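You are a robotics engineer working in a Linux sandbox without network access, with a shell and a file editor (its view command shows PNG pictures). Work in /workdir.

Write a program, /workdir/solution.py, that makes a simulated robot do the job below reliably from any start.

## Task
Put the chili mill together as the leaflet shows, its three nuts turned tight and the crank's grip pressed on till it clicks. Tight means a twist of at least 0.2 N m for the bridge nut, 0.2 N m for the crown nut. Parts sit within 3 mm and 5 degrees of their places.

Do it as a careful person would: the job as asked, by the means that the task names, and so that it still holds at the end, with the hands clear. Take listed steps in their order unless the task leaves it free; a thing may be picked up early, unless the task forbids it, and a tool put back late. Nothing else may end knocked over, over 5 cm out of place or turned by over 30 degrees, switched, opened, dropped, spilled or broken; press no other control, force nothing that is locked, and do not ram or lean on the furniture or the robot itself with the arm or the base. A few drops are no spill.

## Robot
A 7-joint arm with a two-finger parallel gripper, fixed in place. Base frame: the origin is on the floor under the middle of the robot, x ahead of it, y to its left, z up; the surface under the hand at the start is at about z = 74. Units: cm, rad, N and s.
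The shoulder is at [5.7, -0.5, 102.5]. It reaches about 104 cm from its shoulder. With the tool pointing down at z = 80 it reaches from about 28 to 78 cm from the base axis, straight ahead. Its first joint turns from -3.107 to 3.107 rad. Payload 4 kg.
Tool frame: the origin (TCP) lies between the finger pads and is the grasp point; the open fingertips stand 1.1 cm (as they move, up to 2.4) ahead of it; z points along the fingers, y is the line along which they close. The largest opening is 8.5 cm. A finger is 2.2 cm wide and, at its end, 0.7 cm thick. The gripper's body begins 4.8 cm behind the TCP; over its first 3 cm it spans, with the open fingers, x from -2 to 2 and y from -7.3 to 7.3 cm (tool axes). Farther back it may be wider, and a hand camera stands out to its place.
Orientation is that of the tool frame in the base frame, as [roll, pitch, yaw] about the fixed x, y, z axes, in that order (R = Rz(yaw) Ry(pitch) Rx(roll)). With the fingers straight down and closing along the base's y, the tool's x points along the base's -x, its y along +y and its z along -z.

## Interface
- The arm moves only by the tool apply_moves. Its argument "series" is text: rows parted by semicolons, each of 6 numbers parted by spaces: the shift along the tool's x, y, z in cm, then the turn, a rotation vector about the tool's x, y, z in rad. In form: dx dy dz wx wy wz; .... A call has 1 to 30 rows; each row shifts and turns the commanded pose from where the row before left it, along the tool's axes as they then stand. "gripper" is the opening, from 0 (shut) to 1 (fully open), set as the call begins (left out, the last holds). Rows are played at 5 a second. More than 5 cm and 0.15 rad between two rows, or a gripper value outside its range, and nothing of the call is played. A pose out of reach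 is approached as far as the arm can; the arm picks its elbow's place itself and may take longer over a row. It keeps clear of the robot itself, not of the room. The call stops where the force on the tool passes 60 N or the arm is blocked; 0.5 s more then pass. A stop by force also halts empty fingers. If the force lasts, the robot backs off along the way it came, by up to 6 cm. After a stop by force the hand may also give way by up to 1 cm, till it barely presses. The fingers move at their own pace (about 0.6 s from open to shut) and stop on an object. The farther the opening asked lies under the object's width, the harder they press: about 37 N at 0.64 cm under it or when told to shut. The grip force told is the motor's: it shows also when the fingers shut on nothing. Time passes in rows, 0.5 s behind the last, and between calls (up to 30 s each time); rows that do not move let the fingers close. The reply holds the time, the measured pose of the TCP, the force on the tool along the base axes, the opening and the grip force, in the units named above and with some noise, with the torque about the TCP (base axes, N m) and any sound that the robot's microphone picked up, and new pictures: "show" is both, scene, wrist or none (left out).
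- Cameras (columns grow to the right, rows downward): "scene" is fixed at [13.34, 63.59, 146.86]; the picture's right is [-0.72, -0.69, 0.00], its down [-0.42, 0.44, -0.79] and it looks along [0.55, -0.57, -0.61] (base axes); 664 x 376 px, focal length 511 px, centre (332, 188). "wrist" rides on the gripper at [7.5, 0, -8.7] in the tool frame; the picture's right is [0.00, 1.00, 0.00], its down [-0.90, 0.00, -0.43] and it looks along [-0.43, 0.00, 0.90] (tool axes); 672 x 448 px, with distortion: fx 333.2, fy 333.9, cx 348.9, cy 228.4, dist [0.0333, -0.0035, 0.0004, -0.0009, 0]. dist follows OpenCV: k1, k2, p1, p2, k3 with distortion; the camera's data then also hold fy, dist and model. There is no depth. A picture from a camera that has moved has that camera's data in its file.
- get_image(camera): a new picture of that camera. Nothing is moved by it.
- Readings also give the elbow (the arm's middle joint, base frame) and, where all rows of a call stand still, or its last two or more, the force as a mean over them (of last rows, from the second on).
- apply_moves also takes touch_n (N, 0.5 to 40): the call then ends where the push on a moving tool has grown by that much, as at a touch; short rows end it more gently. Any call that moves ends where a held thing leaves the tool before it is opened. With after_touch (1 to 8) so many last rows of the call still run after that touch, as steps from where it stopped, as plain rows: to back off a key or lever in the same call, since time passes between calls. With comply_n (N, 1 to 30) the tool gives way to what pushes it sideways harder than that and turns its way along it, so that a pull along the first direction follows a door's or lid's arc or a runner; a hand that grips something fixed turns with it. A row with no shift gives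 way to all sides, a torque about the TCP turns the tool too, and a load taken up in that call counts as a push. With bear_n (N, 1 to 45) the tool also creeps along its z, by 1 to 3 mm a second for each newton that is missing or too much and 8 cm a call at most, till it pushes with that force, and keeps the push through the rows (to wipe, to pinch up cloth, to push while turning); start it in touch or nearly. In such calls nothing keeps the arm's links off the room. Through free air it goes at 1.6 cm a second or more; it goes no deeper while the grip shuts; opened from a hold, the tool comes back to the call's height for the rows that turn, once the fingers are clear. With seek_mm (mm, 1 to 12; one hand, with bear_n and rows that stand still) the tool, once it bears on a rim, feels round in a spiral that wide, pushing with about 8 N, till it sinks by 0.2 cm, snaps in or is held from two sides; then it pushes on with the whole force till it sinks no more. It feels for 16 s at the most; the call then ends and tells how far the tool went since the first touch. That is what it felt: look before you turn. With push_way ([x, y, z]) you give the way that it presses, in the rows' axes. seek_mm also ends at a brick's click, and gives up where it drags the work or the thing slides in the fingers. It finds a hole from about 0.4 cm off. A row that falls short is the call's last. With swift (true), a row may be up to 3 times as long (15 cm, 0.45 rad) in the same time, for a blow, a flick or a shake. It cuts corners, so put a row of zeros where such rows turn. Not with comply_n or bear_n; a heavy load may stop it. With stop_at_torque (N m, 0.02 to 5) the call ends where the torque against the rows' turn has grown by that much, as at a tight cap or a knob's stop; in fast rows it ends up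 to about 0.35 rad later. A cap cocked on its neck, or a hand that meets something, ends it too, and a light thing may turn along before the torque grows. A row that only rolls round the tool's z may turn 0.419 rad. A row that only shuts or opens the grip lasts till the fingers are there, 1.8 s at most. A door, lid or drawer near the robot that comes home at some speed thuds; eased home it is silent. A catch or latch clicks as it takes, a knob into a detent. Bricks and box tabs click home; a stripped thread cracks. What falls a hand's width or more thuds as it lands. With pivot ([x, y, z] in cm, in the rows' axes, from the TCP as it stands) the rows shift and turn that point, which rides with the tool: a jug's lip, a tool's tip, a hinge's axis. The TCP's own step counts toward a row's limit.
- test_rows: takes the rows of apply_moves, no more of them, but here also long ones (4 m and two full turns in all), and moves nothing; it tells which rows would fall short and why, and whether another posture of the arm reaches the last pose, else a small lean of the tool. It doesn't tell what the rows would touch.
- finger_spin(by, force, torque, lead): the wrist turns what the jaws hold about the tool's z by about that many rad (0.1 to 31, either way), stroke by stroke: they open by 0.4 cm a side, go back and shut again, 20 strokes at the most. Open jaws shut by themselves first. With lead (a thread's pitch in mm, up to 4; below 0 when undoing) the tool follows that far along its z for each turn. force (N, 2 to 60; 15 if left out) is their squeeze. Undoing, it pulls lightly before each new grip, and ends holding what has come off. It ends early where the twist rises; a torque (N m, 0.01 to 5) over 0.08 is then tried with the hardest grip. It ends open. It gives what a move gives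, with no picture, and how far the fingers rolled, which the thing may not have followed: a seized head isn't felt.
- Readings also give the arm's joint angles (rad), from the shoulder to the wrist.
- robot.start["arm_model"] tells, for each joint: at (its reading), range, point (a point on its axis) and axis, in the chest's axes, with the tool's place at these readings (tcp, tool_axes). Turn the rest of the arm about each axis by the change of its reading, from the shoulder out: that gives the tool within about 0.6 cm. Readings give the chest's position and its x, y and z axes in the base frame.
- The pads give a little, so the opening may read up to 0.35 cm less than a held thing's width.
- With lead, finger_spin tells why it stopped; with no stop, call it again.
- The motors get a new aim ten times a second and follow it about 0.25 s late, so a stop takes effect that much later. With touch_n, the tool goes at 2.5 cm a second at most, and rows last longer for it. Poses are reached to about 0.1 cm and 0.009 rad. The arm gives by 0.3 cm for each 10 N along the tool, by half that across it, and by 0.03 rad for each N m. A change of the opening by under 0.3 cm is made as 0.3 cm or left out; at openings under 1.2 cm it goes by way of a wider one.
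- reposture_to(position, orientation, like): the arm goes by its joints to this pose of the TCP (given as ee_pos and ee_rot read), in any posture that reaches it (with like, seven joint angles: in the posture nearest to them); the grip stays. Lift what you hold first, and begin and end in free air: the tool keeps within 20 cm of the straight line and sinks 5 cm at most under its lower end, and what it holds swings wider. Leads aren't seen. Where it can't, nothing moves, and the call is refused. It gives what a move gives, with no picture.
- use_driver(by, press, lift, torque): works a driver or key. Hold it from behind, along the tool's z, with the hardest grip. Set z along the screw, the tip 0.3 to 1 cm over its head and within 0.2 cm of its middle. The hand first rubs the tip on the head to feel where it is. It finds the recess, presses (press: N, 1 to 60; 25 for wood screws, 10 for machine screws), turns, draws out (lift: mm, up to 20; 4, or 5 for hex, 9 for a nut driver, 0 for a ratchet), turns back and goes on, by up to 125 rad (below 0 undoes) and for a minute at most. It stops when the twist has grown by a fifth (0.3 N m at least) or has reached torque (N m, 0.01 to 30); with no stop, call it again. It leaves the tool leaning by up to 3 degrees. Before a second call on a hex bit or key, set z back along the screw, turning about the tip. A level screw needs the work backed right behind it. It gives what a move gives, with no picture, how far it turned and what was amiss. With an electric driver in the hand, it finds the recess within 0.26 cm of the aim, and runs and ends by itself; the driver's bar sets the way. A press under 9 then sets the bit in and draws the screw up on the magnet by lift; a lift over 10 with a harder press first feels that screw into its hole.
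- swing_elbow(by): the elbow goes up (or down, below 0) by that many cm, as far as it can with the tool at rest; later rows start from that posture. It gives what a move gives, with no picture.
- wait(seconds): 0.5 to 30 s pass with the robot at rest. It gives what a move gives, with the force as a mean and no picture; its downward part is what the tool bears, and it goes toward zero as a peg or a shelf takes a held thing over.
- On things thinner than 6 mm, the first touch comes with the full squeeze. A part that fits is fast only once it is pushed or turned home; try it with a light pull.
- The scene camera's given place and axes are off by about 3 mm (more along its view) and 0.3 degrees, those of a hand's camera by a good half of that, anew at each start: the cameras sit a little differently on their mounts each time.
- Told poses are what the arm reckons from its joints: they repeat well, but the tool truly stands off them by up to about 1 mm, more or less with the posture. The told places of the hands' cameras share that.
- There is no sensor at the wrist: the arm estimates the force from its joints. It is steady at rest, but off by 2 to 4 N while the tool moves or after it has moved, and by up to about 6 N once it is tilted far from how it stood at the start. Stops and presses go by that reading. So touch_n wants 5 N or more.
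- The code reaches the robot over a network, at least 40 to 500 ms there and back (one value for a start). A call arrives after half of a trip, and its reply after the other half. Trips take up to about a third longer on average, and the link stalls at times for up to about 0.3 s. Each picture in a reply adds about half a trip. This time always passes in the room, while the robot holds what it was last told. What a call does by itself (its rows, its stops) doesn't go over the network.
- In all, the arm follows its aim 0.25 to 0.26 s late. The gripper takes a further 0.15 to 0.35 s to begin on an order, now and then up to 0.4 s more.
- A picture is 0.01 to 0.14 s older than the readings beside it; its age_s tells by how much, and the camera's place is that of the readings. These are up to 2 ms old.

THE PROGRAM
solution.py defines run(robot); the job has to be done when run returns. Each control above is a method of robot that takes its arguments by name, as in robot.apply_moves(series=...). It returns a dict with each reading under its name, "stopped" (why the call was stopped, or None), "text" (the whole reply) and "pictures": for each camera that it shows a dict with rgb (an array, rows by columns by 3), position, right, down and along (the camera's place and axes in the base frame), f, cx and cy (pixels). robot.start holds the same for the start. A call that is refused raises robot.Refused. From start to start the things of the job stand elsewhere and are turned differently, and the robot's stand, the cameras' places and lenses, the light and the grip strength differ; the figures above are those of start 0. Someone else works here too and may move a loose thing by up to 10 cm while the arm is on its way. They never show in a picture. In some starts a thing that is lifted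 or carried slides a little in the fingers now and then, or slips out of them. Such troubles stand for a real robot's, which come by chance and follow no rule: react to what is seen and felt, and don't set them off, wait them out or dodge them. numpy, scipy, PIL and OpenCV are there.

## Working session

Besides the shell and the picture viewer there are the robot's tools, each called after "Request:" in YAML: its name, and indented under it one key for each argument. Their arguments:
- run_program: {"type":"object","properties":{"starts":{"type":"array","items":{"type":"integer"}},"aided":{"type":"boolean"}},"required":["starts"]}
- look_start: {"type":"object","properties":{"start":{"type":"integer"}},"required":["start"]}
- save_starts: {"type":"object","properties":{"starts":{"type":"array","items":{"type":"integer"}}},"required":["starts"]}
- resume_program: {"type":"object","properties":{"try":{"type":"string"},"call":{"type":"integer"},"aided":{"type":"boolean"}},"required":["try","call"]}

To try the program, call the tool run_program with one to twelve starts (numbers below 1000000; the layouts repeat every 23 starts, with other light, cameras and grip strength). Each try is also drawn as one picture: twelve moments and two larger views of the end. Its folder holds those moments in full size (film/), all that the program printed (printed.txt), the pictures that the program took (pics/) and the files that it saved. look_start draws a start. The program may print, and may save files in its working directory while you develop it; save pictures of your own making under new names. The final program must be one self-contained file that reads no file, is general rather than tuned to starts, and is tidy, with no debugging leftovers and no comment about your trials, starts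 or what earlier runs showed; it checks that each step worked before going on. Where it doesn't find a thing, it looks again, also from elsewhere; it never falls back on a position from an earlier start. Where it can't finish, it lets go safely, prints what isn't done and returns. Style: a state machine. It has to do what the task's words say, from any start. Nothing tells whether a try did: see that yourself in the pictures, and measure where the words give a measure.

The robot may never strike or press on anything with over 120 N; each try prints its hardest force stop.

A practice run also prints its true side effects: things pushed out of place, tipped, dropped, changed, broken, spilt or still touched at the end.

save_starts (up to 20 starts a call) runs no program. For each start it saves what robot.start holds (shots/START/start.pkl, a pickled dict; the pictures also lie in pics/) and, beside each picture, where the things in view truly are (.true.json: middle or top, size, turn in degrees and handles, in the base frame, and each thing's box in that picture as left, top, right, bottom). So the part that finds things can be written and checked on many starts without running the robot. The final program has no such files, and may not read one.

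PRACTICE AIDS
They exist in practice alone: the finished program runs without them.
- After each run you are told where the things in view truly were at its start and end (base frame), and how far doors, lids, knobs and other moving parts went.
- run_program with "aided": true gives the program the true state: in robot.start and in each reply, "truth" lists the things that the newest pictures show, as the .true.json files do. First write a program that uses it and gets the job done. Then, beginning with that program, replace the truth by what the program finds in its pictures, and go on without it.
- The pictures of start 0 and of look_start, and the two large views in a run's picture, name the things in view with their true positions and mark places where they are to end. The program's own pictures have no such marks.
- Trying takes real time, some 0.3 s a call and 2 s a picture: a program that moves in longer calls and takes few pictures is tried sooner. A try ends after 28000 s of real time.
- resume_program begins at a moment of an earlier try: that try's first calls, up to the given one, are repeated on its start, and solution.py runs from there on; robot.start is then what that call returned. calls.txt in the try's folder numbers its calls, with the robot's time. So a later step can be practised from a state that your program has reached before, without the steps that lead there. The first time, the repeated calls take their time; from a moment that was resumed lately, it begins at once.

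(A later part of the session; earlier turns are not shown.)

```bash
cd /workdir && cat src/k_job.py
```

```text
# ---------------------------------------------------------------- the job

SQUEEZE = 0.8
TOUCH = 6.0
STILL = [np.zeros(6)]
THREAD_PITCH = 1.25
SNUG, TIGHT = 0.07, 0.3
MOST_TROUBLES = 25


class Job:
    """The state machine: each state is a method that does one step, checks it and returns the next state."""

    def __init__(self, robot):
        self.arm = Arm(robot)
        self.room = Room(self.arm)
        self.eyes, self.planner = Eyes(self.room), Planner(self.room)
        self.tries = collections.Counter()
        self.name = self.pick = self.seat = self.put = self.load = self.share = None
        self.mounting = False

    def run(self):
        state = self.survey
        while state:
            try:
                state = state()
            except Trouble as trouble:
                print(f'{state.__name__}: {trouble}')
                if state in (self.give_up, self.finish):
                    return
                state = self.recover if self.may_try('job', MOST_TROUBLES) else self.give_up

    def may_try(self, what, times):
        self.tries[what] += 1
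        return self.tries[what] <= times

    # ---- finding out what to do

    def survey(self):
        first = 'case' not in self.room.bodies
        self.eyes.survey(['leaflet', 'case'] * first + self.room.loose)
        if 'case' not in self.room.bodies:
            raise Trouble('the case is not in sight')
        return self.locate_case

    def locate_case(self):
        before = self.room.bodies['case'].pose
        self.eyes.inspect('case')
        pose = self.room.bodies['case'].pose
        self.room.place('case', before)
        self.room.place_mill(pose)
        return self.choose

    def choose(self):
        if not self.room.loose:
            return self.finish
        if not self.room.mounted and not self.planner.reaches_nuts(self.room.bodies['case'].pose):
            return self.plan_case_move
        self.name = self.room.loose[0]
        if self.name not in self.room.bodies:
            raise Trouble(f'the {self.name} is not in sight')
        return self.plan_mounting

    def begin(self, name, plan, mounting=False):
        """Takes up a plan for moving a thing, if there is one."""
        if plan:
            self.name, (self.pick, self.seat), self.mounting = name, plan, mounting
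        return bool(plan)

    def begin_clearing(self, names):
        """Takes up a plan for moving one of these things out of the way."""
        for name in names[:3]:
            self.eyes.inspect(name)
            if self.may_try(('shift', name), 4) and self.begin(name, self.planner.shifting(name)):
                return True
        return False

    def plan_mounting(self):
        name, planner = self.name, self.planner
        self.eyes.inspect(name)
        if (self.begin(name, planner.mounting(name), mounting=True)
                or self.begin_clearing(planner.in_the_way(name, planner.mounting))
                or self.may_try(('shift', name), 5) and self.begin(name, planner.shifting(name))
                or self.begin_clearing(planner.in_the_way(name, planner.shifting))):
            return self.take
        raise Trouble(f'there is no way to mount the {name}')

    def plan_case_move(self):
        """Brings a case that stands out of reach nearer, after clearing its new place."""
        pose, there = self.planner.nearer_place()
        if there:
            self.room.place('moved case', pose)
            try:
                found = self.begin_clearing(there)
            finally:
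                del self.room.bodies['moved case']
        else:
            found = self.begin('case', self.planner.transfer('case', [Seat([pose])], lambda g: abs(g.pitch) < 0.6))
        if not found:
            raise Trouble('the case cannot be brought in reach')
        return self.take

    # ---- moving a part

    @property
    def width(self):
        return self.pick.grasp.hold.width

    def holds_it(self):
        return -0.35 < self.arm.opening - self.width < 0.4

    def tool_before(self, distance):
        """The tool's pose with the held part that far before its seat."""
        return self.put.pose.shifted(-self.seat.way * distance) @ self.load.pose.inverse()

    def left_to_go(self):
        return float((self.put.pose.t - (self.arm.pose @ self.load.pose).t) @ self.seat.way)

    def take(self):
        name, pick = self.name, self.pick
        self.room.travel(pick.tool.shifted(-BACK_OFF * pick.tool.axis), pick.opening)
        body = self.room.bodies[name]
        pose = self.eyes.confirm(name)
        if pose is None:
            if not self.may_try(('confirm', name), 6):
                raise Trouble(f'the {name} is not where it was measured')
            return self.choose
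        tool = pose @ body.pose.inverse() @ pick.tool
        self.arm.go(tool.shifted(-2.5 * tool.axis), tool, step=0.5, touch_n=10)
        self.arm.settle(tool)
        self.arm.set_opening(self.width - SQUEEZE)
        if not self.holds_it():
            raise Trouble(f'the fingers did not close on the {name}')
        del self.room.bodies[name]
        off = self.arm.pose.local(tool.t) * (1, 0, 1)
        self.load, self.share = self.eyes.in_hand(Body(body.shape, Pose(off) @ pick.grasp.pose.inverse()), self.arm.look())
        return self.lift

    def lift(self):
        """Raises the held part off the table, or off the rod that it is on."""
        part = Body(self.load.shape, self.arm.pose @ self.load.pose)
        case = self.room.bodies.get('case', part)
        on_rod = self.name != 'till' and part.lowest > case.lowest + 4 and norm((part.middle - case.pose.t) * LEVEL) < 10
        rise = max(3.0, case.highest + 1.5 - part.lowest) if on_rod else 3.0
        self.arm.go(self.arm.pose.shifted(rise * UP), step=0.8)
        return self.carry

    def carry(self):
        puts = (self.planner.put(self.name, self.load.pose.inverse(), self.width, self.seat, margin=m) for m in (0.1, -0.05))
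        self.put = next(filter(None, puts), None)
        if self.put is None:
            raise Trouble(f'the {self.name} cannot be put down as it is held')
        self.room.travel(self.tool_before(self.put.start), self.width, load=self.load)
        return self.align

    def align(self):
        """Measures the held part and the mill in one picture."""
        view, before = self.arm.look(), self.load
        if not self.holds_it():
            raise Trouble(f'the {self.name} has slipped out')
        self.load, self.share = self.eyes.in_hand(self.load, view, self.share)
        if self.mounting:
            if not self.eyes.mill_again(view, self.load):
                raise Trouble('the mill is not where it was')
            self.seat = self.room.seat_of(self.name)
            self.put.pose = min(self.seat.poses, key=lambda pose: norm(pose.step_from(self.put.pose)[3:]))
        change = self.load.pose.step_from(before.pose)
        if (norm(change[:3]) > 0.4 or norm(change[3:]) > 0.05) and self.may_try(('slide', self.name), 4):
            return self.carry
        return self.insert

    def feed(self):
        """Moves the part along its way in, slowly where it may meet something, till it is there or touches."""
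        entry, end = self.seat.entry, self.put.early or -0.3
        for goal, step in ((entry - 0.8, 0.1), (end + 0.8, 0.4), (end, 0.1)):
            if end <= goal < self.left_to_go() - 0.05:
                if not self.arm.follow([self.tool_before(goal)], step=step, touch_n=TOUCH):
                    break
        if not self.holds_it():
            raise Trouble(f'the {self.name} has slipped out')
        return self.left_to_go() < max(self.put.early, self.seat.thread) + 0.35

    def feel_in(self):
        """Feels round for the hole. Returns whether the part went in."""
        reply = self.arm.bear(self.seat.way, 8, STILL * 10, seek_mm=5)
        if not self.holds_it():
            raise Trouble(f'the {self.name} has slipped out')
        return 'sank' in reply['text'] or self.left_to_go() < self.seat.entry - 0.8

    def insert(self):
        start = self.tool_before(self.seat.entry + 0.6)
        self.arm.go(start, step=1.0, rest=1)
        self.arm.settle(start)
        home = self.feed()
        if not self.mounting or (home and not self.seat.thread):
            return self.release
        if self.name != 'till' and self.feel_in():
            if not self.seat.thread and self.left_to_go() > self.put.early + 0.35:
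                self.feel_in()
            return self.screw if self.seat.thread else self.release
        self.arm.go(self.tool_before(self.put.start), step=0.8, rest=1)
        if not self.may_try(('insert', self.name), 2):
            self.tries['insert', self.name] = 0
            raise Trouble(f'the {self.name} does not go in')
        return self.align

    def let_go(self, pose):
        self.arm.set_opening(self.width + LET_GO)
        self.room.place(self.name, pose)
        self.load = None
        self.room.back_off()

    def release(self):
        self.let_go(self.arm.pose @ self.load.pose if self.name == 'till' else self.put.pose)
        if not self.mounting:
            return self.locate_case if self.name == 'case' else self.choose
        return {'till': self.push_till, 'grip': self.press_grip}.get(self.name, self.verify)

    # ---- making parts fast

    def spin(self, torque):
        """Turns the nut between the fingers clockwise till it takes that torque."""
        for _ in range(5):
            reply = self.arm.call('finger_spin', by=20, force=15, torque=torque, lead=THREAD_PITCH)
            if 'rose to the torque' in reply['text']:
                return
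        raise Trouble(f'the {self.name} does not get tight')

    def screw(self):
        self.room.place(self.name, self.put.pose)
        self.load = None
        self.spin(SNUG if self.name == 'crown' else TIGHT)
        self.room.back_off()
        return self.square_crank if self.name == 'crown' else self.verify

    def close_round(self, point, width, heading=None):
        """Brings the open fingers, plumb, round a point of the mill."""
        headings = turned(point, 12) if heading is None else turned(point, 2, heading)
        tool = min((pose @ Pose(UP * (tip_reach(width) - 0.7), HAND_DOWN) for pose in headings), key=self.arm.strain)
        self.room.travel(tool.shifted(BACK_OFF * UP), width + 3)
        self.arm.go(tool, step=0.5, touch_n=10)
        self.arm.settle(tool)

    def square_crank(self):
        """Turns the crank, still only lightly clamped, to the leaflet's angle."""
        for _ in range(3):
            angle = self.eyes.crank_angle(self.eyes.vantage('crank', self.room.bodies['crank'], 19, []))
            if abs(angle - np.radians(0.5)) < np.radians(1.0):
                break
            home = self.room.seat_of('crank').poses[0] @ Pose(R=about_z(np.radians(0.5)))
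            tool = home @ Pose((CRANK_THROW, 0, PIN_FOOT + 0.6 + tip_reach(0.6)), HAND_DOWN)
            tool = min((tool, tool @ Pose(R=about_z(np.pi))), key=self.arm.strain)
            self.room.travel(tool.shifted(BACK_OFF * UP), min(FULL_OPENING, 2.4 + 2 * CRANK_THROW * abs(angle)))
            self.arm.go(tool, step=0.5, touch_n=10)
            self.arm.settle(tool)
            self.arm.set_opening(0.3)
            self.arm.set_opening(2.0)
            self.room.place('crank', home)
            self.room.back_off()
        return self.tighten_crown

    def tighten_crown(self):
        crown = self.room.seat_of('crown').poses[0]
        self.close_round(crown((0, 0, 1.1)), self.width)
        self.spin(TIGHT)
        self.room.back_off()
        self.eyes.crank_angle(self.eyes.vantage('crank', self.room.bodies['crank'], 19, []))
        return self.verify

    def push_till(self):
        """Pushes the till the rest of its way by the knob."""
        seat = self.room.seat_of('till')
        out = float((seat.poses[0].t - self.room.bodies['till'].pose.t) @ seat.way)
        tool = self.planner.poke('till', seat.poses[0]((0, -6.63, 1.57)), seat.way, out + 0.8)
        start = tool.shifted(-seat.way * (out + 0.8))
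        self.room.travel(start.shifted(4 * UP), 0.0)
        self.arm.go(start, step=0.8, touch_n=10)
        if self.arm.follow([tool.shifted(-0.6 * seat.way)], step=0.4, touch_n=8):
            self.arm.follow([tool], step=0.1, touch_n=TOUCH)
        self.room.place('till', seat.poses[0].shifted(self.arm.pose.t - tool.t))
        self.arm.go(self.arm.pose.shifted(-seat.way), self.arm.pose.shifted(4 * UP - seat.way), step=1.0)
        return self.verify

    def press_grip(self):
        """Presses the grip down on its pin, harder and harder, till it clicks."""
        top = self.room.bodies['grip'].pose((0, 0, 2 * SHAPES['grip'].half[2]))
        tool = self.planner.poke('grip', top, -UP, 3.0)
        self.room.travel(tool.shifted(3 * UP), 0.0)
        heard = self.arm.reply['text'] if not self.arm.follow([tool.shifted(-0.3 * UP)], step=0.15, touch_n=TOUCH) else ''
        for force in (15, 25, 35, 45):
            if 'snap' not in heard:
                heard = self.arm.bear(-UP, force, STILL * 8)['text']
        self.arm.go(self.arm.pose.shifted(4 * UP), step=1.0)
        if 'snap' not in heard:
            raise Trouble('the grip did not click')
        return self.verify

    # ---- checking

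    def verify(self):
        """Looks whether the part sits in its seat."""
        name, views = self.name, []
        for _ in range(2):
            body = self.room.bodies[name]
            views.append(self.eyes.vantage(name, body, 15 + 0.9 * body.shape.reach, views))
            self.eyes.mill_again(views[-1])
            off = self.eyes.off_seat(name, views[-1])
            if off is not None and off < 0.28:
                self.room.mounted.append(name)
                return self.choose
        if name == 'till' and off is not None and self.may_try('push', 3):
            return self.push_till
        raise Trouble(f'the {name} is not in its seat')

    def recover(self):
        """Gets the hand free, with what it holds set down, and looks at everything anew."""
        if self.load and self.holds_it() and self.may_try(('rescue', self.name), 3):
            return self.set_aside
        self.empty_hand()
        self.room.back_off()
        return self.survey

    def empty_hand(self):
        """Lowers what the hand still holds till it rests on something, and opens."""
        if self.load and self.holds_it():
            self.arm.follow([self.arm.pose.shifted(-30 * UP)], step=0.3, touch_n=TOUCH)
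        self.load = None
        self.arm.set_opening(self.arm.opening + 1.2)

    def set_aside(self):
        """Finds a place to set the held part down."""
        self.mounting = False
        turns = [np.eye(3)] + [turn([0, side * np.pi / 2, 0]) for side in (1, -1) if kind_of(self.name) in ROUND]
        for seat in (seat for rotation in turns for seat in self.planner.resting_places(self.name, rotation)):
            if self.planner.put(self.name, self.load.pose.inverse(), self.width, seat):
                self.seat = seat
                return self.lift
        raise Trouble(f'there is no place to set the {self.name} down')

    def give_up(self):
        print('not done:', ', '.join(self.room.loose))
        self.empty_hand()
        return self.finish

    def finish(self):
        self.room.back_off(6.0)
        if not self.room.loose:
            print('the mill is put together')


def run(robot):
    Job(robot).run()
```

```bash
cd /workdir && cat src/j_eyes.py src/g_room.py
```

```text
# ---------------------------------------------------------------- looking

class Eyes:
    """Takes the hand camera to where it sees what is asked, and keeps the room up to date."""

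    def __init__(self, room):
        self.room, self.arm, self.finder = room, room.arm, Finder(room)
        self.calibrated = False

    def perch(self, bearing):
        return Pose(self.arm.shoulder * LEVEL + about_z(bearing)[:, 0] * 42 + UP * (self.room.table + 36),
                    about_z(bearing) @ HAND_DOWN)

    def seek_board(self):
        """Finds the board roughly, turning the arm from side to side if it is not in view."""
        views = [self.arm.look_from_above(), self.arm.look()]
        for bearing in (0.0, -0.9, 0.9, None):
            board = find_board(views, self.room.table)
            if board is not None:
                self.room.place('board', board)
                return
            if bearing is not None:
                self.arm.straighten(self.perch(bearing))
                views.append(self.arm.look())
        raise Trouble('the board is not in sight')

    def overlook(self, spots):
        """Pictures from high above some spots, given along the board's axes."""
        views = []
        for x, y in spots:
            target = self.room.bodies['board'].pose((x, y, 0))
            pose = viewpoint(target, 38, self.arm.bearing(target), np.radians(88 if y > 0 else 80))
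            try:
                self.room.travel(self.room.within_reach(pose), FULL_OPENING)
            except Trouble:
                continue
            views.append(self.arm.look())
        if not views:
            raise Trouble('the arm cannot get over the board')
        return views

    def calibrate(self, views):
        self.arm.correction = camera_correction(views)
        for view in views:
            view.camera = view.told @ self.arm.correction
        board = Body(BOARD, find_board(views, self.room.table) or self.room.bodies['board'].pose)
        pose = fit_edges([board], views, [1, 1, 0.02, 0, 0, 0.05], reaches=(12, 8, 4, 2))[0]
        self.room.place('board', pose)
        self.calibrated = True

    def survey(self, names):
        """Looks over the whole work place for the named things."""
        if not self.calibrated:
            self.seek_board()
            self.arm.straighten(self.perch(self.arm.bearing(self.room.bodies['board'].middle)))
        views = self.overlook([(-22, -14), (0, -14), (22, -14), (22, 6), (0, 6), (-22, 6)])
        if not self.calibrated:
            self.calibrate(views)
        views.append(self.arm.look_from_above())
        for name in set(names) - {'case'}:
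            self.room.bodies.pop(name, None)
        missing = [name for name in names if not self.finder.search(name, views)]
        if set(missing) - {'leaflet'}:
            views += self.overlook([(-36, 12), (-38, -10), (-12, -27), (12, -27), (38, -10), (36, 12), (10, 14), (-10, 14)])
            for name in missing:
                self.finder.search(name, views)

    def vantage(self, name, body, distance, taken, wish=None):
        """Moves to where the camera sees the body well, from another side than in the views taken."""
        corners = body.pose(body.shape.corners[::len(body.shape.corners) // 12 + 1] * 0.8 + 0.2 * body.shape.middle)
        blockers = [b for b in self.room.others(name, 'board') if norm(b.middle - body.middle) < b.shape.reach + distance]
        options = []
        for azimuth, elevation, further in itertools.product(np.radians(np.arange(0, 360, 20)), (0.8, 1.0, 1.2), (0, 6)):
            pose = viewpoint(body.middle, distance + further, azimuth, elevation, row=0.08)
            eye = pose(CAMERA_MOUNT.t)
            sight = unit(eye - body.middle)
            cost = (self.arm.strain(pose) + 0.15 * further + 0.5 * angle_between(pose.axis, -UP) + 0.4 * elevation
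                    + 0.3 * abs(self.arm.lean_and_yaw(pose)[1] - self.arm.lean_and_yaw(self.arm.pose)[1])
                    + sum(4 * max(0, 0.9 - angle_between(sight, view.eye - body.middle)) for view in taken)
                    + (wish(sight) if wish else 0))
            if np.isfinite(cost):
                hidden = np.any([b.hides(corners, eye) for b in blockers] + [np.zeros(len(corners))], axis=0)
                options.append((cost + 5 * hidden.mean(), pose))
        for _, pose in sorted(options, key=lambda option: option[0])[:40]:
            if self.room.hand_gap(pose, FULL_OPENING) > 1.8:
                path = self.room.route(self.arm.pose, pose, FULL_OPENING)
                if path:
                    self.arm.go(*path, rest=1, opening=FULL_OPENING)
                    return self.arm.look()
        raise Trouble(f'there is no place to see the {name} from')

    def inspect(self, name):
        """Measures a loose thing from close by."""
        views = []
        for _ in range(5):
            body = self.room.bodies[name]
            lying = kind_of(name) in ROUND and abs(body.pose.axis[2]) < 0.7 and len(views) != 1
            views.append(self.vantage(name, body, 14.5 + 0.9 * body.shape.reach, views,
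                                      (lambda sight: 3 - 4 * abs(sight @ body.pose.axis)) if lying else None))
            if self.has_left(name, views[-1]):
                views = views[-1:]
                if not (self.finder.search(name, views, 0.8) or self.finder.search(name, [self.arm.look_from_above()])):
                    raise Trouble(f'the {name} is not where it was')
                continue
            pose, merit = self.finder.estimate(name, views, body.middle)
            if pose is not None:
                self.room.place(name, pose)
                if len(views) > 1 and merit > 1.2 - 0.15 * (len(views) - 1):
                    self.notice_changes(views[-1], name)
                    return
        raise Trouble(f'the {name} could not be made out')

    def has_left(self, name, view):
        """Whether the view shows the place of a thing, but not the thing."""
        shown, agreed = likeness(kind_of(name), self.room.bodies[name].pose, [view], self.room.others(name))
        return shown > 0.35 and agreed < 0.3

    def notice_changes(self, view, *skip):
        """Enters loose things that the view shows at new places. Returns whether there were any."""
        changed = False
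        for name in self.room.loose:
            if name in skip or name not in self.room.bodies:
                continue
            kind, body = kind_of(name), self.room.bodies[name]
            known = [b for other, b in self.room.bodies.items() if kind_of(other) == kind]
            strays = [p for p in view.patches(labels_of(kind))
                      if p.area > 150 and all(miss(view, p, b.middle) > 0.6 * b.shape.reach + 0.8 for b in known)]
            shown, agreed = likeness(kind, body.pose, [view], self.room.others(name))
            if strays and (agreed < 0.3 or shown < 0.1) and (kind != 'nut' or shown > 0.35):
                changed |= self.finder.search(name, [view], 1.1)
        return changed

    def confirm(self, name):
        """With a last picture just before the grasp: the part's pose, or None if things have been moved."""
        view, body = self.arm.look(), self.room.bodies[name]
        blockers = self.room.others(name, 'leaflet')
        if self.notice_changes(view, name):
            return None
        shown, agreed = likeness(kind_of(name), body.pose, [view], blockers)
        if shown < 0.2:
            return body.pose
        pose, share = fit_edges([body], [view], [0.3, 0.3, 0.01, 0, 0, 0.02], blockers, (10, 6, 3, 2))
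        return pose if share > 0.2 and likeness(kind_of(name), pose, [view], blockers)[1] > 0.4 else None

    def in_hand(self, load, view, before=None):
        """How a part sits in the fingers, as a body in the tool frame, and the share of edges that bear that out.

        before is that share at the last look, if there was one since the grasp.
        """
        def fit(start, play, reaches):
            pose, share = fit_edges([Body(load.shape, view.tool @ start)], [view], play, (), reaches, view.tool.R)
            return Body(load.shape, view.tool.inverse() @ pose), share

        firm, share = fit(load.pose, [0.15, 0.03, 0.01, 0.003, 0.003, 0.003], (5, 3, 2))
        if share > 0.25 if before is None else share > before - 0.15 and norm(firm.middle - load.middle) < 0.1:
            return firm, share
        pads = Pose(UP * (tip_reach(self.arm.opening) - 0.7))
        starts = [pads @ Pose((x, 0, z), turn([0, pitch, 0])) @ pads.inverse() @ load.pose
                  for x, z, pitch in ((0, 0, 0), (0, 0.4, 0), (0, 0.9, 0), (0.5, 0, 0), (0, 0, 0.2), (0, 0, -0.2))]
        slid = max((fit(start, [0.3, 0.03, 0.3, 0.01, 0.15, 0.01], (8, 5, 3, 2, 2)) for start in starts), key=lambda f: f[1])
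        return slid if slid[1] > share + 0.05 else (firm, share)

    def mill_again(self, view, load=None):
        """Corrects the place of the case, and of the parts on it, by one more picture. Returns whether it is there."""
        names = ['case'] + [name for name in self.room.mounted if name in ('hopper', 'bridge')]
        blockers = self.room.others('leaflet', 'board', *names) + ([Body(load.shape, view.tool @ load.pose)] if load else [])
        pose, share = fit_edges([self.room.bodies[name] for name in names], [view], [0.15, 0.15, 0.005, 0, 0, 0.01],
                                blockers, (8, 5, 3, 2))
        if share > 0.25:
            self.room.place_mill(pose)
        return share > 0.25

    def crank_angle(self, view):
        """Measures how the crank stands on the spindle: its angle past the leaflet's, counter-clockwise."""
        self.mill_again(view)
        home, blockers = self.room.seat_of('crank').poses[0], self.room.others('crank', 'leaflet', 'board')

        def edges_at(pose):
            return [(view, *seen_edges(view, Body(SHAPES['crank'], pose), blockers))]

        fits = [pull_to_edges(edges_at, home @ Pose(R=about_z(angle)), [0.03, 0.03, 0.05, 0.01, 0.02, 0.1], (6, 3, 2), home.R)
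                for angle in np.radians([0, -3, 3, -6, 6, -10, 10, -15, 15, -22, 22])]
        pose = max(fits, key=lambda f: f[1] + likeness('crank', f[0], [view], blockers)[1])[0]
        self.room.place('crank', pose)
        return wrap(pose.yaw - home.yaw)

    def off_seat(self, name, view):
        """Measures a part that has been put in its seat: how far it stands out, in cm; None if it is not seen there."""
        seat, blockers = self.room.seat_of(name), self.room.others(name, 'leaflet', 'board')
        body = self.room.bodies[name]
        home = min(seat.poses, key=lambda pose: norm(pose.step_from(body.pose)[3:]))
        play = [0.06 + 0.3 * abs(w) for w in seat.way] + [0.02, 0.02, 0.02]
        fits = []
        for before in (0, 0.4, 0.9, 1.5, 2.3):
            pose, share = fit_edges([Body(body.shape, home.shifted(-seat.way * before))], [view], play, blockers, (5, 3, 2))
            fits.append((share + 0.5 * likeness(kind_of(name), pose, [view], blockers)[1] + 0.05 * (before == 0), pose))
        merit, pose = max(fits, key=lambda f: f[0])
        if merit < 0.3:
            return None
        self.room.place(name, pose)
        return float((home.t - pose.t) @ seat.way)


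# ---------------------------------------------------------------- the room and ways through it

class Room:
    """What is known to stand where, and the ways of the hand between those things."""

    def __init__(self, arm):
        self.arm = arm
        self.table = 74.0
        self.bodies = {}
        self.mounted = []

    @property
    def loose(self):
        return [name for name in PARTS if name not in self.mounted]

    def others(self, *names):
        return [body for name, body in self.bodies.items() if name not in names]

    def seat_of(self, name):
        return SEATS[name].at(self.bodies['crank' if name == 'grip' else 'case'].pose)

    def place(self, name, pose):
        self.bodies[name] = Body(SHAPES[kind_of(name)], pose)

    def place_mill(self, pose):
        """Enters a new pose for the case; the parts on it go along."""
        change = pose @ self.bodies['case'].pose.inverse()
        for name in ['case'] + self.mounted:
            self.place(name, change @ self.bodies[name].pose)

    def floor_at(self, point):
        """The height of the board or the table under a point."""
        board = self.bodies['board'].pose
        return self.table + BOARD_THICKNESS * bool((np.abs(board.local(point)[:2]) < BOARD.half[:2]).all())

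    def gap(self, points, pose, skip=(), cap=3.0):
        """The least distance from the points, carried by the pose, to the table and to all bodies but those skipped."""
        heights = points @ pose.R[2] + pose.t[2]
        least = min(cap, heights.min() - self.table)
        low, high = points.min(0), points.max(0)
        for body in self.others(*skip):
            middle = pose.local(body.middle)
            if least > 0 and norm(middle - np.clip(middle, low, high)) < body.shape.reach + least:
                under = np.flatnonzero(heights < body.highest + least)
                least = body.shape.least_distance((body.pose.inverse() @ pose)(points[under]), least)
        return float(least)

    def hand_gap(self, pose, opening, skip=(), load=None, cap=3.0):
        """The gap round the hand and its load; the bulkier parts of the hand count as somewhat larger."""
        pads, rest = hand_points(round(opening, 1))
        least = self.gap(pads, pose, skip, cap)
        if load is not None:
            least = self.gap(load.shape.surface(), pose @ load.pose, skip, least)
        return least if least < 0 else self.gap(rest, pose, skip, least + 0.3) - 0.3

    def within_reach(self, pose):
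        """The pose, drawn in or out along the arm until the arm can take it."""
        outward = unit((pose.t - self.arm.shoulder) * LEVEL)
        sign = -1 if norm(pose.t - self.arm.wrist * pose.axis - self.arm.shoulder) > 45 else 1
        for shift in np.arange(0, 30, 1.5):
            moved = pose.shifted(sign * shift * outward)
            if np.isfinite(self.arm.strain(moved)) and np.isfinite(self.arm.strain(moved.shifted(-sign * outward))):
                return moved if shift else pose
        return pose

    def is_free(self, start, path, opening, skip, load, margin):
        """Whether the way keeps its margin; near its two ends it only has to keep the gap that they have."""
        ends = [(end, self.hand_gap(end, opening, skip, load)) for end in (start, path[-1])]
        poses = [p for a, b in zip([start] + path, path) for p in self.arm.between(a, b, 1.5, 0.12)]
        if not all(np.isfinite(self.arm.strain(p)) for p in poses[2:]):
            return False
        for pose in poses[len(poses) // 2::3] + poses:
            wanted = min([margin] + [gap - 0.12 + 0.12 * norm(pose.t - end.t) for end, gap in ends])
            if self.hand_gap(pose, opening, skip, load, margin + 0.1) < wanted:
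                return False
        return True

    def route(self, start, goal, opening, skip=(), load=None, margin=1.8):
        """A free way from start to goal: straight if it can be, else over the things between. None if none."""
        if self.is_free(start, [goal], opening, skip, load, margin):
            return [goal]
        lowest = min(start.t[2], goal.t[2])
        heights = [h for h in self.table + np.array([9, 14, 20, 26, 31, 37]) if h > lowest]
        for height, back, inward in sorted(itertools.product(heights, (0, 5), (0, 12, 24)),
                                           key=lambda c: c[0] + 2 * c[1] + 0.7 * c[2]):
            ends = []
            for end in (start, goal):
                drawn = end.shifted(-back * end.axis)
                rise = max(0.0, height - drawn.t[2])
                ends.append([drawn] * (back > 0) + [self.within_reach(drawn.shifted(UP * rise * s))
                                                    for s in (0.5, 1) if rise > 0 or s == 1])
            middle = []
            if inward:
                leg = self.arm.between(ends[0][-1], ends[1][-1])
                half = leg[len(leg) // 2]
                middle = [self.within_reach(half.shifted(-inward * unit((half.t - self.arm.shoulder) * LEVEL)))]
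            path = ends[0] + middle + ends[1][::-1] + [goal]
            if self.is_free(start, path, opening, skip, load, margin):
                return path
        return None

    def travel(self, goal, opening, skip=(), load=None):
        """Moves the hand to the goal by a free way. An empty hand takes the opening on its way."""
        widest = max(opening, self.arm.opening)
        for margin in (1.8, 0.9):
            path = self.route(self.arm.pose, goal, widest, skip, load, margin)
            if path:
                return self.arm.go(*path, rest=1, opening=None if load else opening)
        raise Trouble('there is no free way for the hand')

    def back_off(self, distance=4.0):
        """Draws the empty hand away from what it is at, the way that leaves the most room."""
        tool = self.arm.pose
        ways = [-tool.axis, UP, unit(UP - tool.axis), unit(UP + unit((self.arm.shoulder - tool.t) * LEVEL))]

        def room_along(way):
            poses = [tool.shifted(way * distance * share) for share in (0.15, 0.4, 0.7, 1)]
            gaps = [self.hand_gap(pose, self.arm.opening, cap=1.0) for pose in poses]
            return min(gaps) + 0.05 * sum(gaps) - 2 * (not np.isfinite(self.arm.strain(poses[-1])))

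        self.arm.follow([tool.shifted(distance * max(ways, key=room_along))], step=1.0, rest=1)
```

```bash
cd /workdir && cat src/i_plan.py src/f_arm.py
```

```text
# ---------------------------------------------------------------- ways to hold the parts, and where they belong

class Hold:
    """A place for the pads on a part: the stretch they may touch (x and z ranges about the anchor), and its width."""

    def __init__(self, anchor, width, x, z, yaw=0.0, cost=0.0, firm=True):
        self.frame = Pose(anchor, about_z(yaw) @ HAND_DOWN)
        self.width, self.cost, self.firm = width, cost, firm
        self.stretch = self.frame([(a, 0, -b) for a in np.linspace(*x, 7) for b in np.linspace(*z, 25)])


def round_hold(radius, low, high, *anchors):
    return [Hold((0, 0, z), 2 * radius, (0, 0), (low - z, high - z), cost=0.2 * k) for k, z in enumerate(anchors)]


HOLDS = {
    'till': [Hold((0, y, 2.2), 5.44, (-1.2, 1.2), (-2.0, 0.8), np.pi / 2, cost) for y, cost in ((-2.2, 0), (-0.4, 0.5))]
    + [Hold((0, 2.2, 2.2), 5.44, (-1.2, 1.2), (-2.0, 0.8), np.pi / 2, 1.0, firm=False)],
    'cone': round_hold(0.95, 2.0, 3.2, 2.7),
    'ring': round_hold(2.6, 0, 2.0, 1.5, 1.0),
    'sleeve': round_hold(0.79, 0, 3.5, 2.5),
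    'hopper': [Hold((0, 4.53, 5.3), 0.48, (0, 0), (-0.7, 0.5))],
    'bridge': [Hold((x, 0, 0.4), 2.2, (-1.1, 1.1), (-0.4, 0.4), cost=0.3 * abs(x)) for x in (0, -2.2, 2.2)],
    'nut': round_hold(1.33, 0.4, 1.5, 1.1),
    'washer': round_hold(1.09, 0, 0.5, 0.25),
    'collar': round_hold(1.87, 0, 1.0, 0.5),
    'crank': [Hold((x, 0, 1.3), 1.36, (-1.1, 1.1), (-0.27, 0.3), cost=c) for x, c in ((2.7, 0), (4.0, 0.4), (5.6, 1.2))]
    + [Hold((0, 0, 0.8), 2.12, (0, 0), (-0.8, 0.8), yaw, 1.0, firm=False) for yaw in (-0.6, 0, 0.6)]
    + [Hold((CRANK_THROW, 0, 2.9), 0.66, (0, 0), (-1.2, 0.7), yaw, 1.2, firm=False) for yaw in np.arange(6) * np.pi / 6],
    'crown': round_hold(1.29, 0.27, 1.5, 1.1),
    'grip': round_hold(1.39, 0.25, 3.4, 2.4, 1.9),
    'case': [Hold((0, 0, SPINDLE_TOP - 2.2), 0.8, (0, 0), (-2, 2.2), yaw, abs(yaw)) for yaw in np.arange(-3, 5) * np.pi / 8],
}


class Grasp:
    """The tool's pose in a part's frame."""

    def __init__(self, hold, pose, pitch, cost):
        self.hold, self.pose, self.pitch, self.cost = hold, pose, pitch, cost


@functools.lru_cache(None)
def grasps(kind):
    """All grasps of a part in which only the pads touch it, the best first."""
    found = []
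    pitches = np.radians([0] + [s * a for a in (8, 16, 24, 32, 40, 48, 56, 70, 90, 110, 125, 135, 145) for s in (1, -1)])
    for hold, pitch, flip in itertools.product(HOLDS[kind], pitches, (0, np.pi)):
        if flip and kind in ROUND and kind != 'hopper':
            continue
        tip, (pads, rest) = tip_reach(hold.width), hand_points(hold.width + 0.15)
        for depth in (1.2, 0.9, 0.7, 0.5, 0.35, 0.15, 0.0, -0.15):
            pose = hold.frame @ Pose(R=about_z(flip) @ turn([0, pitch, 0])) @ Pose(UP * (depth - tip))
            stretch = pose.local(hold.stretch)
            covered = stretch[(np.abs(stretch[:, 0]) < 1.1) & (stretch[:, 2] < tip)]
            span = norm(np.ptp(covered, axis=0)) if len(covered) else 0
            if span < 0.38 or depth < 0.3 < span - 1.7 and abs(pitch) < 0.6:
                continue
            if SHAPES[kind].distance(pose(pads)).min() > -0.05 and SHAPES[kind].distance(pose(rest)).min() > 0.25:
                cost = hold.cost + 0.9 * abs(pitch) + 1.2 * max(0, 1.1 - span) + 0.4 * abs(depth - 0.7)
                found.append(Grasp(hold, pose, pitch, cost))
    return sorted(found, key=lambda grasp: grasp.cost)


class Seat:
    """Where a part goes: the poses it may have there, the way in and its length, and how early the hand may let go."""

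    def __init__(self, poses, entry=0.0, way=-UP, early=0.0, thread=0.0):
        self.poses, self.entry, self.way, self.early, self.thread = poses, entry, np.array(way, float), early, thread

    def at(self, frame):
        return Seat([frame @ pose for pose in self.poses], self.entry, frame.R @ self.way, self.early, self.thread)


def turned(point, count=24, yaw=0.0):
    return [Pose(point, about_z(yaw + 2 * np.pi * k / count)) for k in range(count)]


def on_spindle(height, count=24, yaw=0.0, **options):
    return Seat(turned(UP * height, count, yaw), SPINDLE_TOP - height, **options)


SEATS = {
    'till': Seat([Pose((0, CASE_FRONT + 4.6, APRON_TOP + 0.15))], 9.3, way=(0, 1, 0), early=6.0),
    'cone': on_spindle(CASE_TOP, early=2.0),
    'ring': on_spindle(CASE_TOP, early=2.5),
    'sleeve': on_spindle(9.8, early=1.0),
    'hopper': on_spindle(SEAT_TOP, early=1.1),
    'bridge': on_spindle(POST_TOP, 2),
    'first nut': Seat(turned((-POST_X, 0, 14.2)), STUD_TOP - 14.2, thread=0.65),
    'second nut': Seat(turned((POST_X, 0, 14.2)), STUD_TOP - 14.2, thread=0.65),
    'washer': on_spindle(14.2, early=0.3),
    'collar': on_spindle(14.7),
    'crank': on_spindle(15.7, 1, CRANK_ANGLE),
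    'crown': on_spindle(17.3, thread=0.75),
    'grip': Seat(turned((CRANK_THROW, 0, PIN_FOOT)), PIN_TOP - PIN_FOOT, early=0.5),
}
HOVER = 2.6
BACK_OFF = 3.5
LET_GO = 0.8


class Pick:
    """A grasp with the tool pose and the opening to take it with."""

    def __init__(self, grasp, tool, opening, cost):
        self.grasp, self.tool, self.opening, self.cost = grasp, tool, opening, cost


class Put:
    """The pose of a part in its seat, how far before it the hand lets go, and how far before it the way begins."""

    def __init__(self, pose, early, start, cost):
        self.pose, self.early, self.start, self.cost = pose, early, start, cost


class Planner:
    """Chooses grasps and tool poses that the arm can reach and that keep the hand off everything else."""

    def __init__(self, room):
        self.room, self.arm = room, room.arm

    def effort(self, *poses):
        return max(self.arm.strain(pose) for pose in poses) + 0.6 * angle_between(poses[0].axis, -UP) ** 2

    def alike(self, name):
        """The poses that a loose part may be taken to have, each with the skew the fingers would turn it by."""
        kind, pose = kind_of(name), self.room.bodies[name].pose
        middle = Pose(SHAPES[kind].middle)
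        if kind in ROUND:
            level = cross(UP, pose.axis if abs(pose.axis[2]) < 0.995 else pose.t - self.arm.shoulder)
            y = unit(level - pose.axis * (level @ pose.axis))
            pose = Pose(pose.t, np.c_[cross(y, pose.axis), y, pose.axis])
        poses = [pose]
        if kind in EITHER_WAY_UP:
            poses = [p for p in (pose, pose @ middle @ Pose(R=HAND_DOWN) @ middle.inverse()) if p.axis[2] > -0.5]
        if kind in ROUND:
            return [(p @ Pose(R=about_z(angle)), np.eye(3)) for p in poses for angle in np.radians(np.arange(0, 360, 15))]
        skews = [np.zeros(3)] + [s * np.array(v) for s in (1, -1) for v in ((0, 0, 0.15), (0, 0, 0.3), (0.1, 0, 0))]
        return [(p, turn(skew)) for p in poses for skew in (skews if kind != 'case' else skews[:1])]

    def pick(self, name, grasp, limit=np.inf, ignore=()):
        """The best way to take the part with that grasp, if there is one that costs less than the limit."""
        options, hold, best = [], grasp.hold, None
        for pose, skew in self.alike(name):
            tool = pose @ Pose(hold.frame.t, skew) @ Pose(-hold.frame.t) @ grasp.pose
            if tool.axis[2] < -0.4:
                options.append((self.effort(tool, tool.shifted(-BACK_OFF * tool.axis), tool.shifted(3 * UP))
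                                + 8 * norm(turn_vector(skew)) + 1.5 * abs(tool.R[2, 1]), tool))
        skip = (name, *ignore)
        for cost, tool in sorted(options, key=lambda option: option[0]):
            if cost >= limit:
                break
            if self.room.hand_gap(tool, hold.width, skip, cap=0.1) < 0.09:
                continue
            for spare, extra in ((2.0, 0), (1.0, 0.5)):
                if cost + extra >= limit:
                    break
                opening = min(FULL_OPENING, hold.width + spare)
                gaps = [self.room.hand_gap(tool.shifted(shift), opening, skip, cap=0.8)
                        for shift in (0 * UP, 0.6 * UP, -1.8 * tool.axis, -BACK_OFF * tool.axis)]
                total = cost + extra + 2 * (0.7 - min(0.7, *gaps[1:]))
                if min(gaps) > 0.09 and total < limit:
                    best, limit = Pick(grasp, tool, opening, total), total - 0.05
        return best

    def put(self, name, held, width, seat, limit=np.inf, ignore=(), margin=0.12):
        """The best way to bring a part to its seat; held is the tool's pose in the part's frame."""
        options, best = [], None
        skip, opening, surface = (name, *ignore), width + LET_GO, SHAPES[kind_of(name)].surface()
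        for pose in seat.poses:
            tool = pose @ held
            for hover, extra in ((HOVER, 0), (1.2, 0.4)) if seat.way[2] < -0.5 else ((0.5, 0),):
                start = tool.shifted(-seat.way * (seat.entry + hover))
                cost = self.effort(tool.shifted(-seat.way * seat.early), start, start.shifted(0.3 * UP)) + extra
                if np.isfinite(cost):
                    options.append((cost, pose, seat.entry + hover))
                    break
        for cost, pose, start in sorted(options, key=lambda option: option[0]):
            if cost >= limit:
                break
            if self.room.gap(surface, pose.shifted(-seat.way * start), (*skip, 'case', 'board'), 0.4) < 0.3:
                continue
            tool = pose @ held

            def gap(before, rise=0.0):
                there = tool.shifted(-seat.way * before + UP * rise)
                least = self.room.hand_gap(there, opening, skip, cap=0.6)
                return least if least < margin else self.room.hand_gap(there, width, skip, cap=least)

            price = 0.7 if seat.way[2] < -0.5 else 0.05
            stops = [e for e in np.linspace(0, seat.early, 1 + int(3.5 * min(seat.early, 3))) if cost + price * e < limit]
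            if gap(stops[-1]) < margin:
                continue
            early = next(e for e in stops if gap(e) >= margin)
            least = min([gap(early, 0.5)] + [gap(e, 0.3) for e in np.linspace(start, early, int(start / 1.5) + 1, False)])
            cost += price * early + 2 * (0.5 - min(0.5, least))
            if least > margin and cost < limit:
                best, limit = Put(pose, early, start, cost), cost - 0.05
        return best

    def transfer(self, name, seats, allowed, ignore=()):
        """The best pick after which the part can be put in one of the seats, and that seat; or None."""
        best, limit = None, 9.0
        for grasp in filter(allowed, grasps(kind_of(name))):
            if grasp.cost + 0.15 >= limit:
                break
            pick = self.pick(name, grasp, limit - grasp.cost, ignore)
            for seat in seats if pick else ():
                put = self.put(name, grasp.pose, grasp.hold.width, seat, limit - grasp.cost - pick.cost, ignore)
                if put:
                    best, limit = (pick, seat), grasp.cost + pick.cost + put.cost
        return best

    def mounting(self, name, ignore=()):
        seat = self.room.seat_of(name)
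        return self.transfer(name, [seat], lambda g: g.hold.firm and abs(g.pitch) < (0.01 if seat.thread else 1.6), ignore)

    def free_spots(self, name):
        """A few places on the board, in easy reach, with room round them for a thing and the hand."""
        board, shape = self.room.bodies['board'].pose, SHAPES[kind_of(name)]
        radius = float(np.hypot(*(shape.corners - shape.middle)[:, :2].T).max())
        room = BOARD.half[:2] - radius - 1.5
        points = board([(x, y, BOARD_THICKNESS) for x in np.linspace(-room[0], room[0], 25)
                        for y in np.linspace(-room[1], room[1], 13)])
        clear = np.min([solid.distance(board.local(points + UP)) + 2 for solid in BOARD.solids[1:]]
                       + [body.shape.distance(body.pose.local(points + UP * height))
                          for body in self.room.others(name, 'board') for height in (0.5, 3, 7)], axis=0) - radius
        stretch = np.abs(np.linalg.norm((points - self.arm.shoulder) * LEVEL, axis=1) - 52)
        merit = np.minimum(clear, 8) - 0.35 * np.maximum(stretch - 5, 0)
        if 'till' in self.room.loose and 'case' in self.room.bodies:
            merit -= np.maximum(0, 7 + radius - np.linalg.norm(points - self.room.bodies['case'].pose((0, -15, 0)), axis=1))
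        spots = []
        for k in np.argsort(-merit):
            if clear[k] > 2.3 and len(spots) < 3 and all(norm(points[k] - spot) > 7 for spot in spots):
                spots.append(points[k])
        return spots

    def resting_places(self, name, rotation):
        """Seats on free spots for a part that stands with that rotation, in any heading."""
        shape = SHAPES[kind_of(name)]
        foot = rotation @ shape.middle * LEVEL + UP * (shape.corners @ rotation[2]).min()
        return [Seat([pose @ Pose(-foot, rotation) for pose in turned(spot, 16)], early=0.3) for spot in self.free_spots(name)]

    def shifting(self, name, ignore=()):
        """How to set a part down upright on a free spot or, where that is too far a turn, on its side."""
        plan = self.transfer(name, self.resting_places(name, np.eye(3)), lambda g: abs(g.pitch) < 1.6, ignore)
        if plan is None and kind_of(name) in ROUND:
            seats = [seat for side in (1, -1) for seat in self.resting_places(name, turn([0, side * np.pi / 2, 0]))]
            plan = self.transfer(name, seats, lambda g: abs(g.pitch) > 1.5, ignore)
        return plan

    def in_the_way(self, name, plan):
        """The loose things without which plan(name) would find a way, the nearest first."""
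        bodies, seat = self.room.bodies, self.room.seat_of(name)
        places = bodies[name].middle, seat.poses[0].t - seat.way * (seat.entry + 4)
        near = sorted((other for other in self.room.loose if other != name and other in bodies),
                      key=lambda other: min(norm(bodies[other].middle - p) for p in places) - bodies[other].shape.reach)
        if not plan(name, near):
            return []
        return next((ignore for ignore in [[other] for other in near[:4]] if plan(name, ignore)), near)

    def reaches_nuts(self, case, spare=0.0):
        """Whether the plumb tool gets over all three nuts of a case that stands there."""
        points = case([(-POST_X, 0, 20.3), (POST_X, 0, 20.3), (0, 0, 23.0)])
        tools = [Pose(point, about_z(self.arm.bearing(point)) @ HAND_DOWN) for point in points]
        return all(np.isfinite(self.arm.strain(tool.shifted(side * spare * tool.R[:, 0]))) for tool in tools for side in (1, -1))

    def nearer_place(self):
        """The closest place on the board where the whole case is in reach, and the loose things that stand there."""
        case, board = self.room.bodies['case'].pose, self.room.bodies['board'].pose
        outline = CASE.solids[0].corners * LEVEL
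        ground = Box((-8.2, 8.2), (-11.9, 6.9), (0.5, 6)).surface(1.0)
        lane = Box((-3, 3), (-17, -12), (1.6, 12)).surface(1.0)
        best = (np.inf, None, None)
        for x, y, angle in itertools.product(np.arange(-18, 19, 1.5), np.arange(-18, 19, 1.5), (0, 0.22, -0.22, 0.45, -0.45)):
            pose = Pose((case.t[0] + x, case.t[1] + y, board.t[2] + BOARD_THICKNESS - 0.08), about_z(case.yaw + angle))
            cost = np.hypot(x, y) + 4 * abs(angle)
            if cost >= best[0] or (np.abs(board.local(pose(outline)))[:, :2] > BOARD.half[:2]).any():
                continue
            if self.reaches_nuts(pose, 2.0) and self.room.gap(np.r_[ground, lane], pose, ('case', *PARTS)) > 0.25:
                there = [name for name in self.room.loose if name in self.room.bodies
                         and self.room.bodies[name].shape.least_distance(self.room.bodies[name].pose.local(pose(ground)), 1) < 0.9]
                best = min(best, (cost + 3 * len(there), pose, there), key=lambda b: b[0])
        if best[1] is None:
            raise Trouble('there is no place for the case in reach')
        return best[1:]

    def poke(self, name, point, way, run_up):
        """The pose in which the shut fingers touch the point of a thing, after a free run-up along the way."""
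        upright, heading = way[2] < -0.5, np.arctan2(way[1], way[0])
        outward = unit((point - self.arm.shoulder) * LEVEL)
        pads, best = hand_points(0.0)[0], (np.inf, None)
        for lean, pose in itertools.product((0, 0.15, 0.3, 0.5, 0.7), turned(point, 12 if upright else 4, heading)):
            tool = Pose(point, turn(lean * cross(outward, UP)) @ pose.R @ HAND_DOWN)
            tip = pads[pads[:, 2] > tip_reach(0) - 1.0] @ tool.R.T
            front = tip[tip @ way > (tip @ way).max() - 0.1].mean(0)
            tool = tool.shifted(-front)
            cost = self.effort(tool, tool.shifted(-run_up * way + 3 * UP)) + 2 * lean + 0.5 * abs(tool.R[:, 1] @ way)
            if cost < best[0]:
                gap = min(self.room.hand_gap(tool.shifted(-way * d), 0.0, (name,), cap=0.6) for d in np.linspace(0, run_up, 5))
                best = min(best, (cost + 2 * (0.6 - gap) if gap > 0.1 else np.inf, tool), key=lambda b: b[0])
        if best[1] is None:
            raise Trouble(f'the fingers cannot get at the {name}')
        return best[1]


# ---------------------------------------------------------------- the arm

class Trouble(Exception):
    """A step did not go as planned; the job goes on from a fresh look."""


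class Arm:
    """Moves the tool through poses given in the base frame and keeps the latest readings."""

    def __init__(self, robot):
        self.robot = robot
        model, chest = robot.start['arm_model'], np.array(robot.start['chest position'], float)
        joints = np.array(model['point'], float)
        self.shoulder = chest + np.r_[joints[0, :2], joints[1, 2]]
        self.upper, self.fore = norm(joints[3] - joints[1]), norm(joints[5] - joints[3])
        self.wrist = norm(model['tcp'] - joints[5])
        self.correction = Pose()
        self.reply, self.pose, self.opening = None, None, None
        self._take(robot.start)

    def _take(self, reply):
        self.reply = reply
        self.pose = Pose(reply['ee_pos'], Rotation.from_euler('xyz', reply['ee_rot']).as_matrix())
        self.opening = float(reply['width'])
        return reply

    def call(self, control, **arguments):
        try:
            return self._take(getattr(self.robot, control)(**arguments))
        except self.robot.Refused as refusal:
            raise Trouble(f'{control} was refused: {refusal}') from refusal

    def bearing(self, point):
        return float(np.arctan2(point[1] - self.shoulder[1], point[0] - self.shoulder[0]))

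    def lean_and_yaw(self, pose):
        """Splits an orientation into a lean off the plumb line and a yaw counted from the arm's own bearing."""
        lean = swing(-UP, pose.axis)
        x = lean.T @ pose.R[:, 0]
        return turn_vector(lean), wrap(np.arctan2(x[1], x[0]) - self.bearing(pose.t))

    def strain(self, pose):
        """How awkward a pose is with the elbow up: 0 is easy, infinite is out of reach."""
        span = pose.t - self.wrist * pose.axis - self.shoulder
        length = norm(span)
        if not 26.0 < length < self.upper + self.fore - 0.35 or math.hypot(span[0], span[1]) < 12:
            return np.inf
        side = unit(cross(UP, span))
        spread = math.acos((self.upper ** 2 + length ** 2 - self.fore ** 2) / (2 * self.upper * length))
        forearm = unit(span - self.upper * turn(-spread * side) @ unit(span))
        bend = angle_between(forearm, pose.axis)
        if bend > 1.98:
            return np.inf
        inward = pose.axis @ cross(side, forearm)
        skew = math.atan2(abs(pose.axis @ side), abs(inward) + 0.05)
        twist = angle_between(swing(forearm, pose.axis) @ side, -pose.R[:, 1])
        return (max(0, twist + 0.6 * skew - 2.0) * 2 + 0.3 * skew + max(0, length - 70) * 0.2
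                + max(0, 29 - length) * 0.3 + max(0, 0.15 - inward) * (0.5 + skew))

    def between(self, start, goal, step=4.5, turn_step=0.13):
        """Poses from start (left out) to goal, turning the wrist the way its range allows."""
        (lean_a, yaw_a), (lean_b, yaw_b) = self.lean_and_yaw(start), self.lean_and_yaw(goal)
        last_joint = self.reply['joint angles'][6]
        if abs(yaw_a) > 2.6 and abs(last_joint) > 1.6 and yaw_a * last_joint < 0:
            yaw_a += np.sign(last_joint) * 2 * np.pi
        if abs(wrap(yaw_b - yaw_a)) < 0.5:
            yaw_b = yaw_a + wrap(yaw_b - yaw_a)
        yaw_a, yaw_b = yaw_a + self.bearing(start.t), yaw_b + self.bearing(goal.t)
        turning = norm(lean_b - lean_a) + abs(yaw_b - yaw_a)
        count = int(max(1, np.ceil(norm(goal.t - start.t) / step), np.ceil(turning / turn_step)))
        return [Pose(start.t + s * (goal.t - start.t),
                     turn(lean_a + s * (lean_b - lean_a)) @ about_z(yaw_a + s * (yaw_b - yaw_a)) @ HAND_DOWN)
                for s in np.arange(1, count + 1) / count]

    def play(self, rows, **options):
        series = '; '.join(' '.join(f'{value:.5f}' for value in row) for row in rows)
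        return self.call('apply_moves', series=series, **options)

    def follow(self, path, step=4.5, rest=0, opening=None, **options):
        """Goes through the poses. Returns False if the arm was stopped or fell short."""
        poses, last = [self.pose], self.pose
        for goal in path:
            poses += self.between(last, goal, step)
            last = goal
        rows = [np.r_[a.local(b.t), turn_vector(a.R.T @ b.R)] for a, b in zip(poses, poses[1:])]
        rows += [np.zeros(6)] * rest
        if opening is not None:
            options['gripper'] = float(np.clip(opening / FULL_OPENING, 0, 1))
        for first in range(0, len(rows), 30):
            reply = self.play(rows[first:first + 30], **options)
            if reply['stopped'] or 'out of reach' in reply['text']:
                return False
        return True

    def go(self, *path, **options):
        if not self.follow(path, **options):
            raise Trouble(f"the arm did not get there: {self.reply['stopped'] or 'out of reach'}")

    def settle(self, pose):
        """Takes out what the arm's friction has left between the tool and the pose."""
        for _ in range(2):
            if norm(pose.t - self.pose.t) > 0.05:
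                self.go(pose, rest=1)

    def bear(self, way, force, rows, **options):
        """Pushes along the way with that force, through the rows."""
        return self.play(rows, bear_n=force, push_way=(way @ self.pose.R).tolist(), **options)

    def set_opening(self, opening):
        self.play([np.zeros(6)] * 3, gripper=float(np.clip(opening / FULL_OPENING, 0, 1)))

    def look(self):
        picture = self.robot.get_image(camera='wrist')['pictures']['wrist']
        view = View(picture, self.opening, self.correction)
        self.pose = view.tool
        return view

    def look_from_above(self):
        return View(self.robot.get_image(camera='scene')['pictures']['scene'])

    def straighten(self, pose):
        """Goes to a pose with the tool about plumb, the elbow up and the wrist unwound."""
        yaw = self.lean_and_yaw(pose)[1]
        self.call('reposture_to', position=pose.t.tolist(),
                  orientation=Rotation.from_matrix(pose.R).as_euler('xyz').tolist(),
                  like=[self.bearing(pose.t), 0.3, 0.0, 1.4, 0.0, 1.4, float(yaw)])
```

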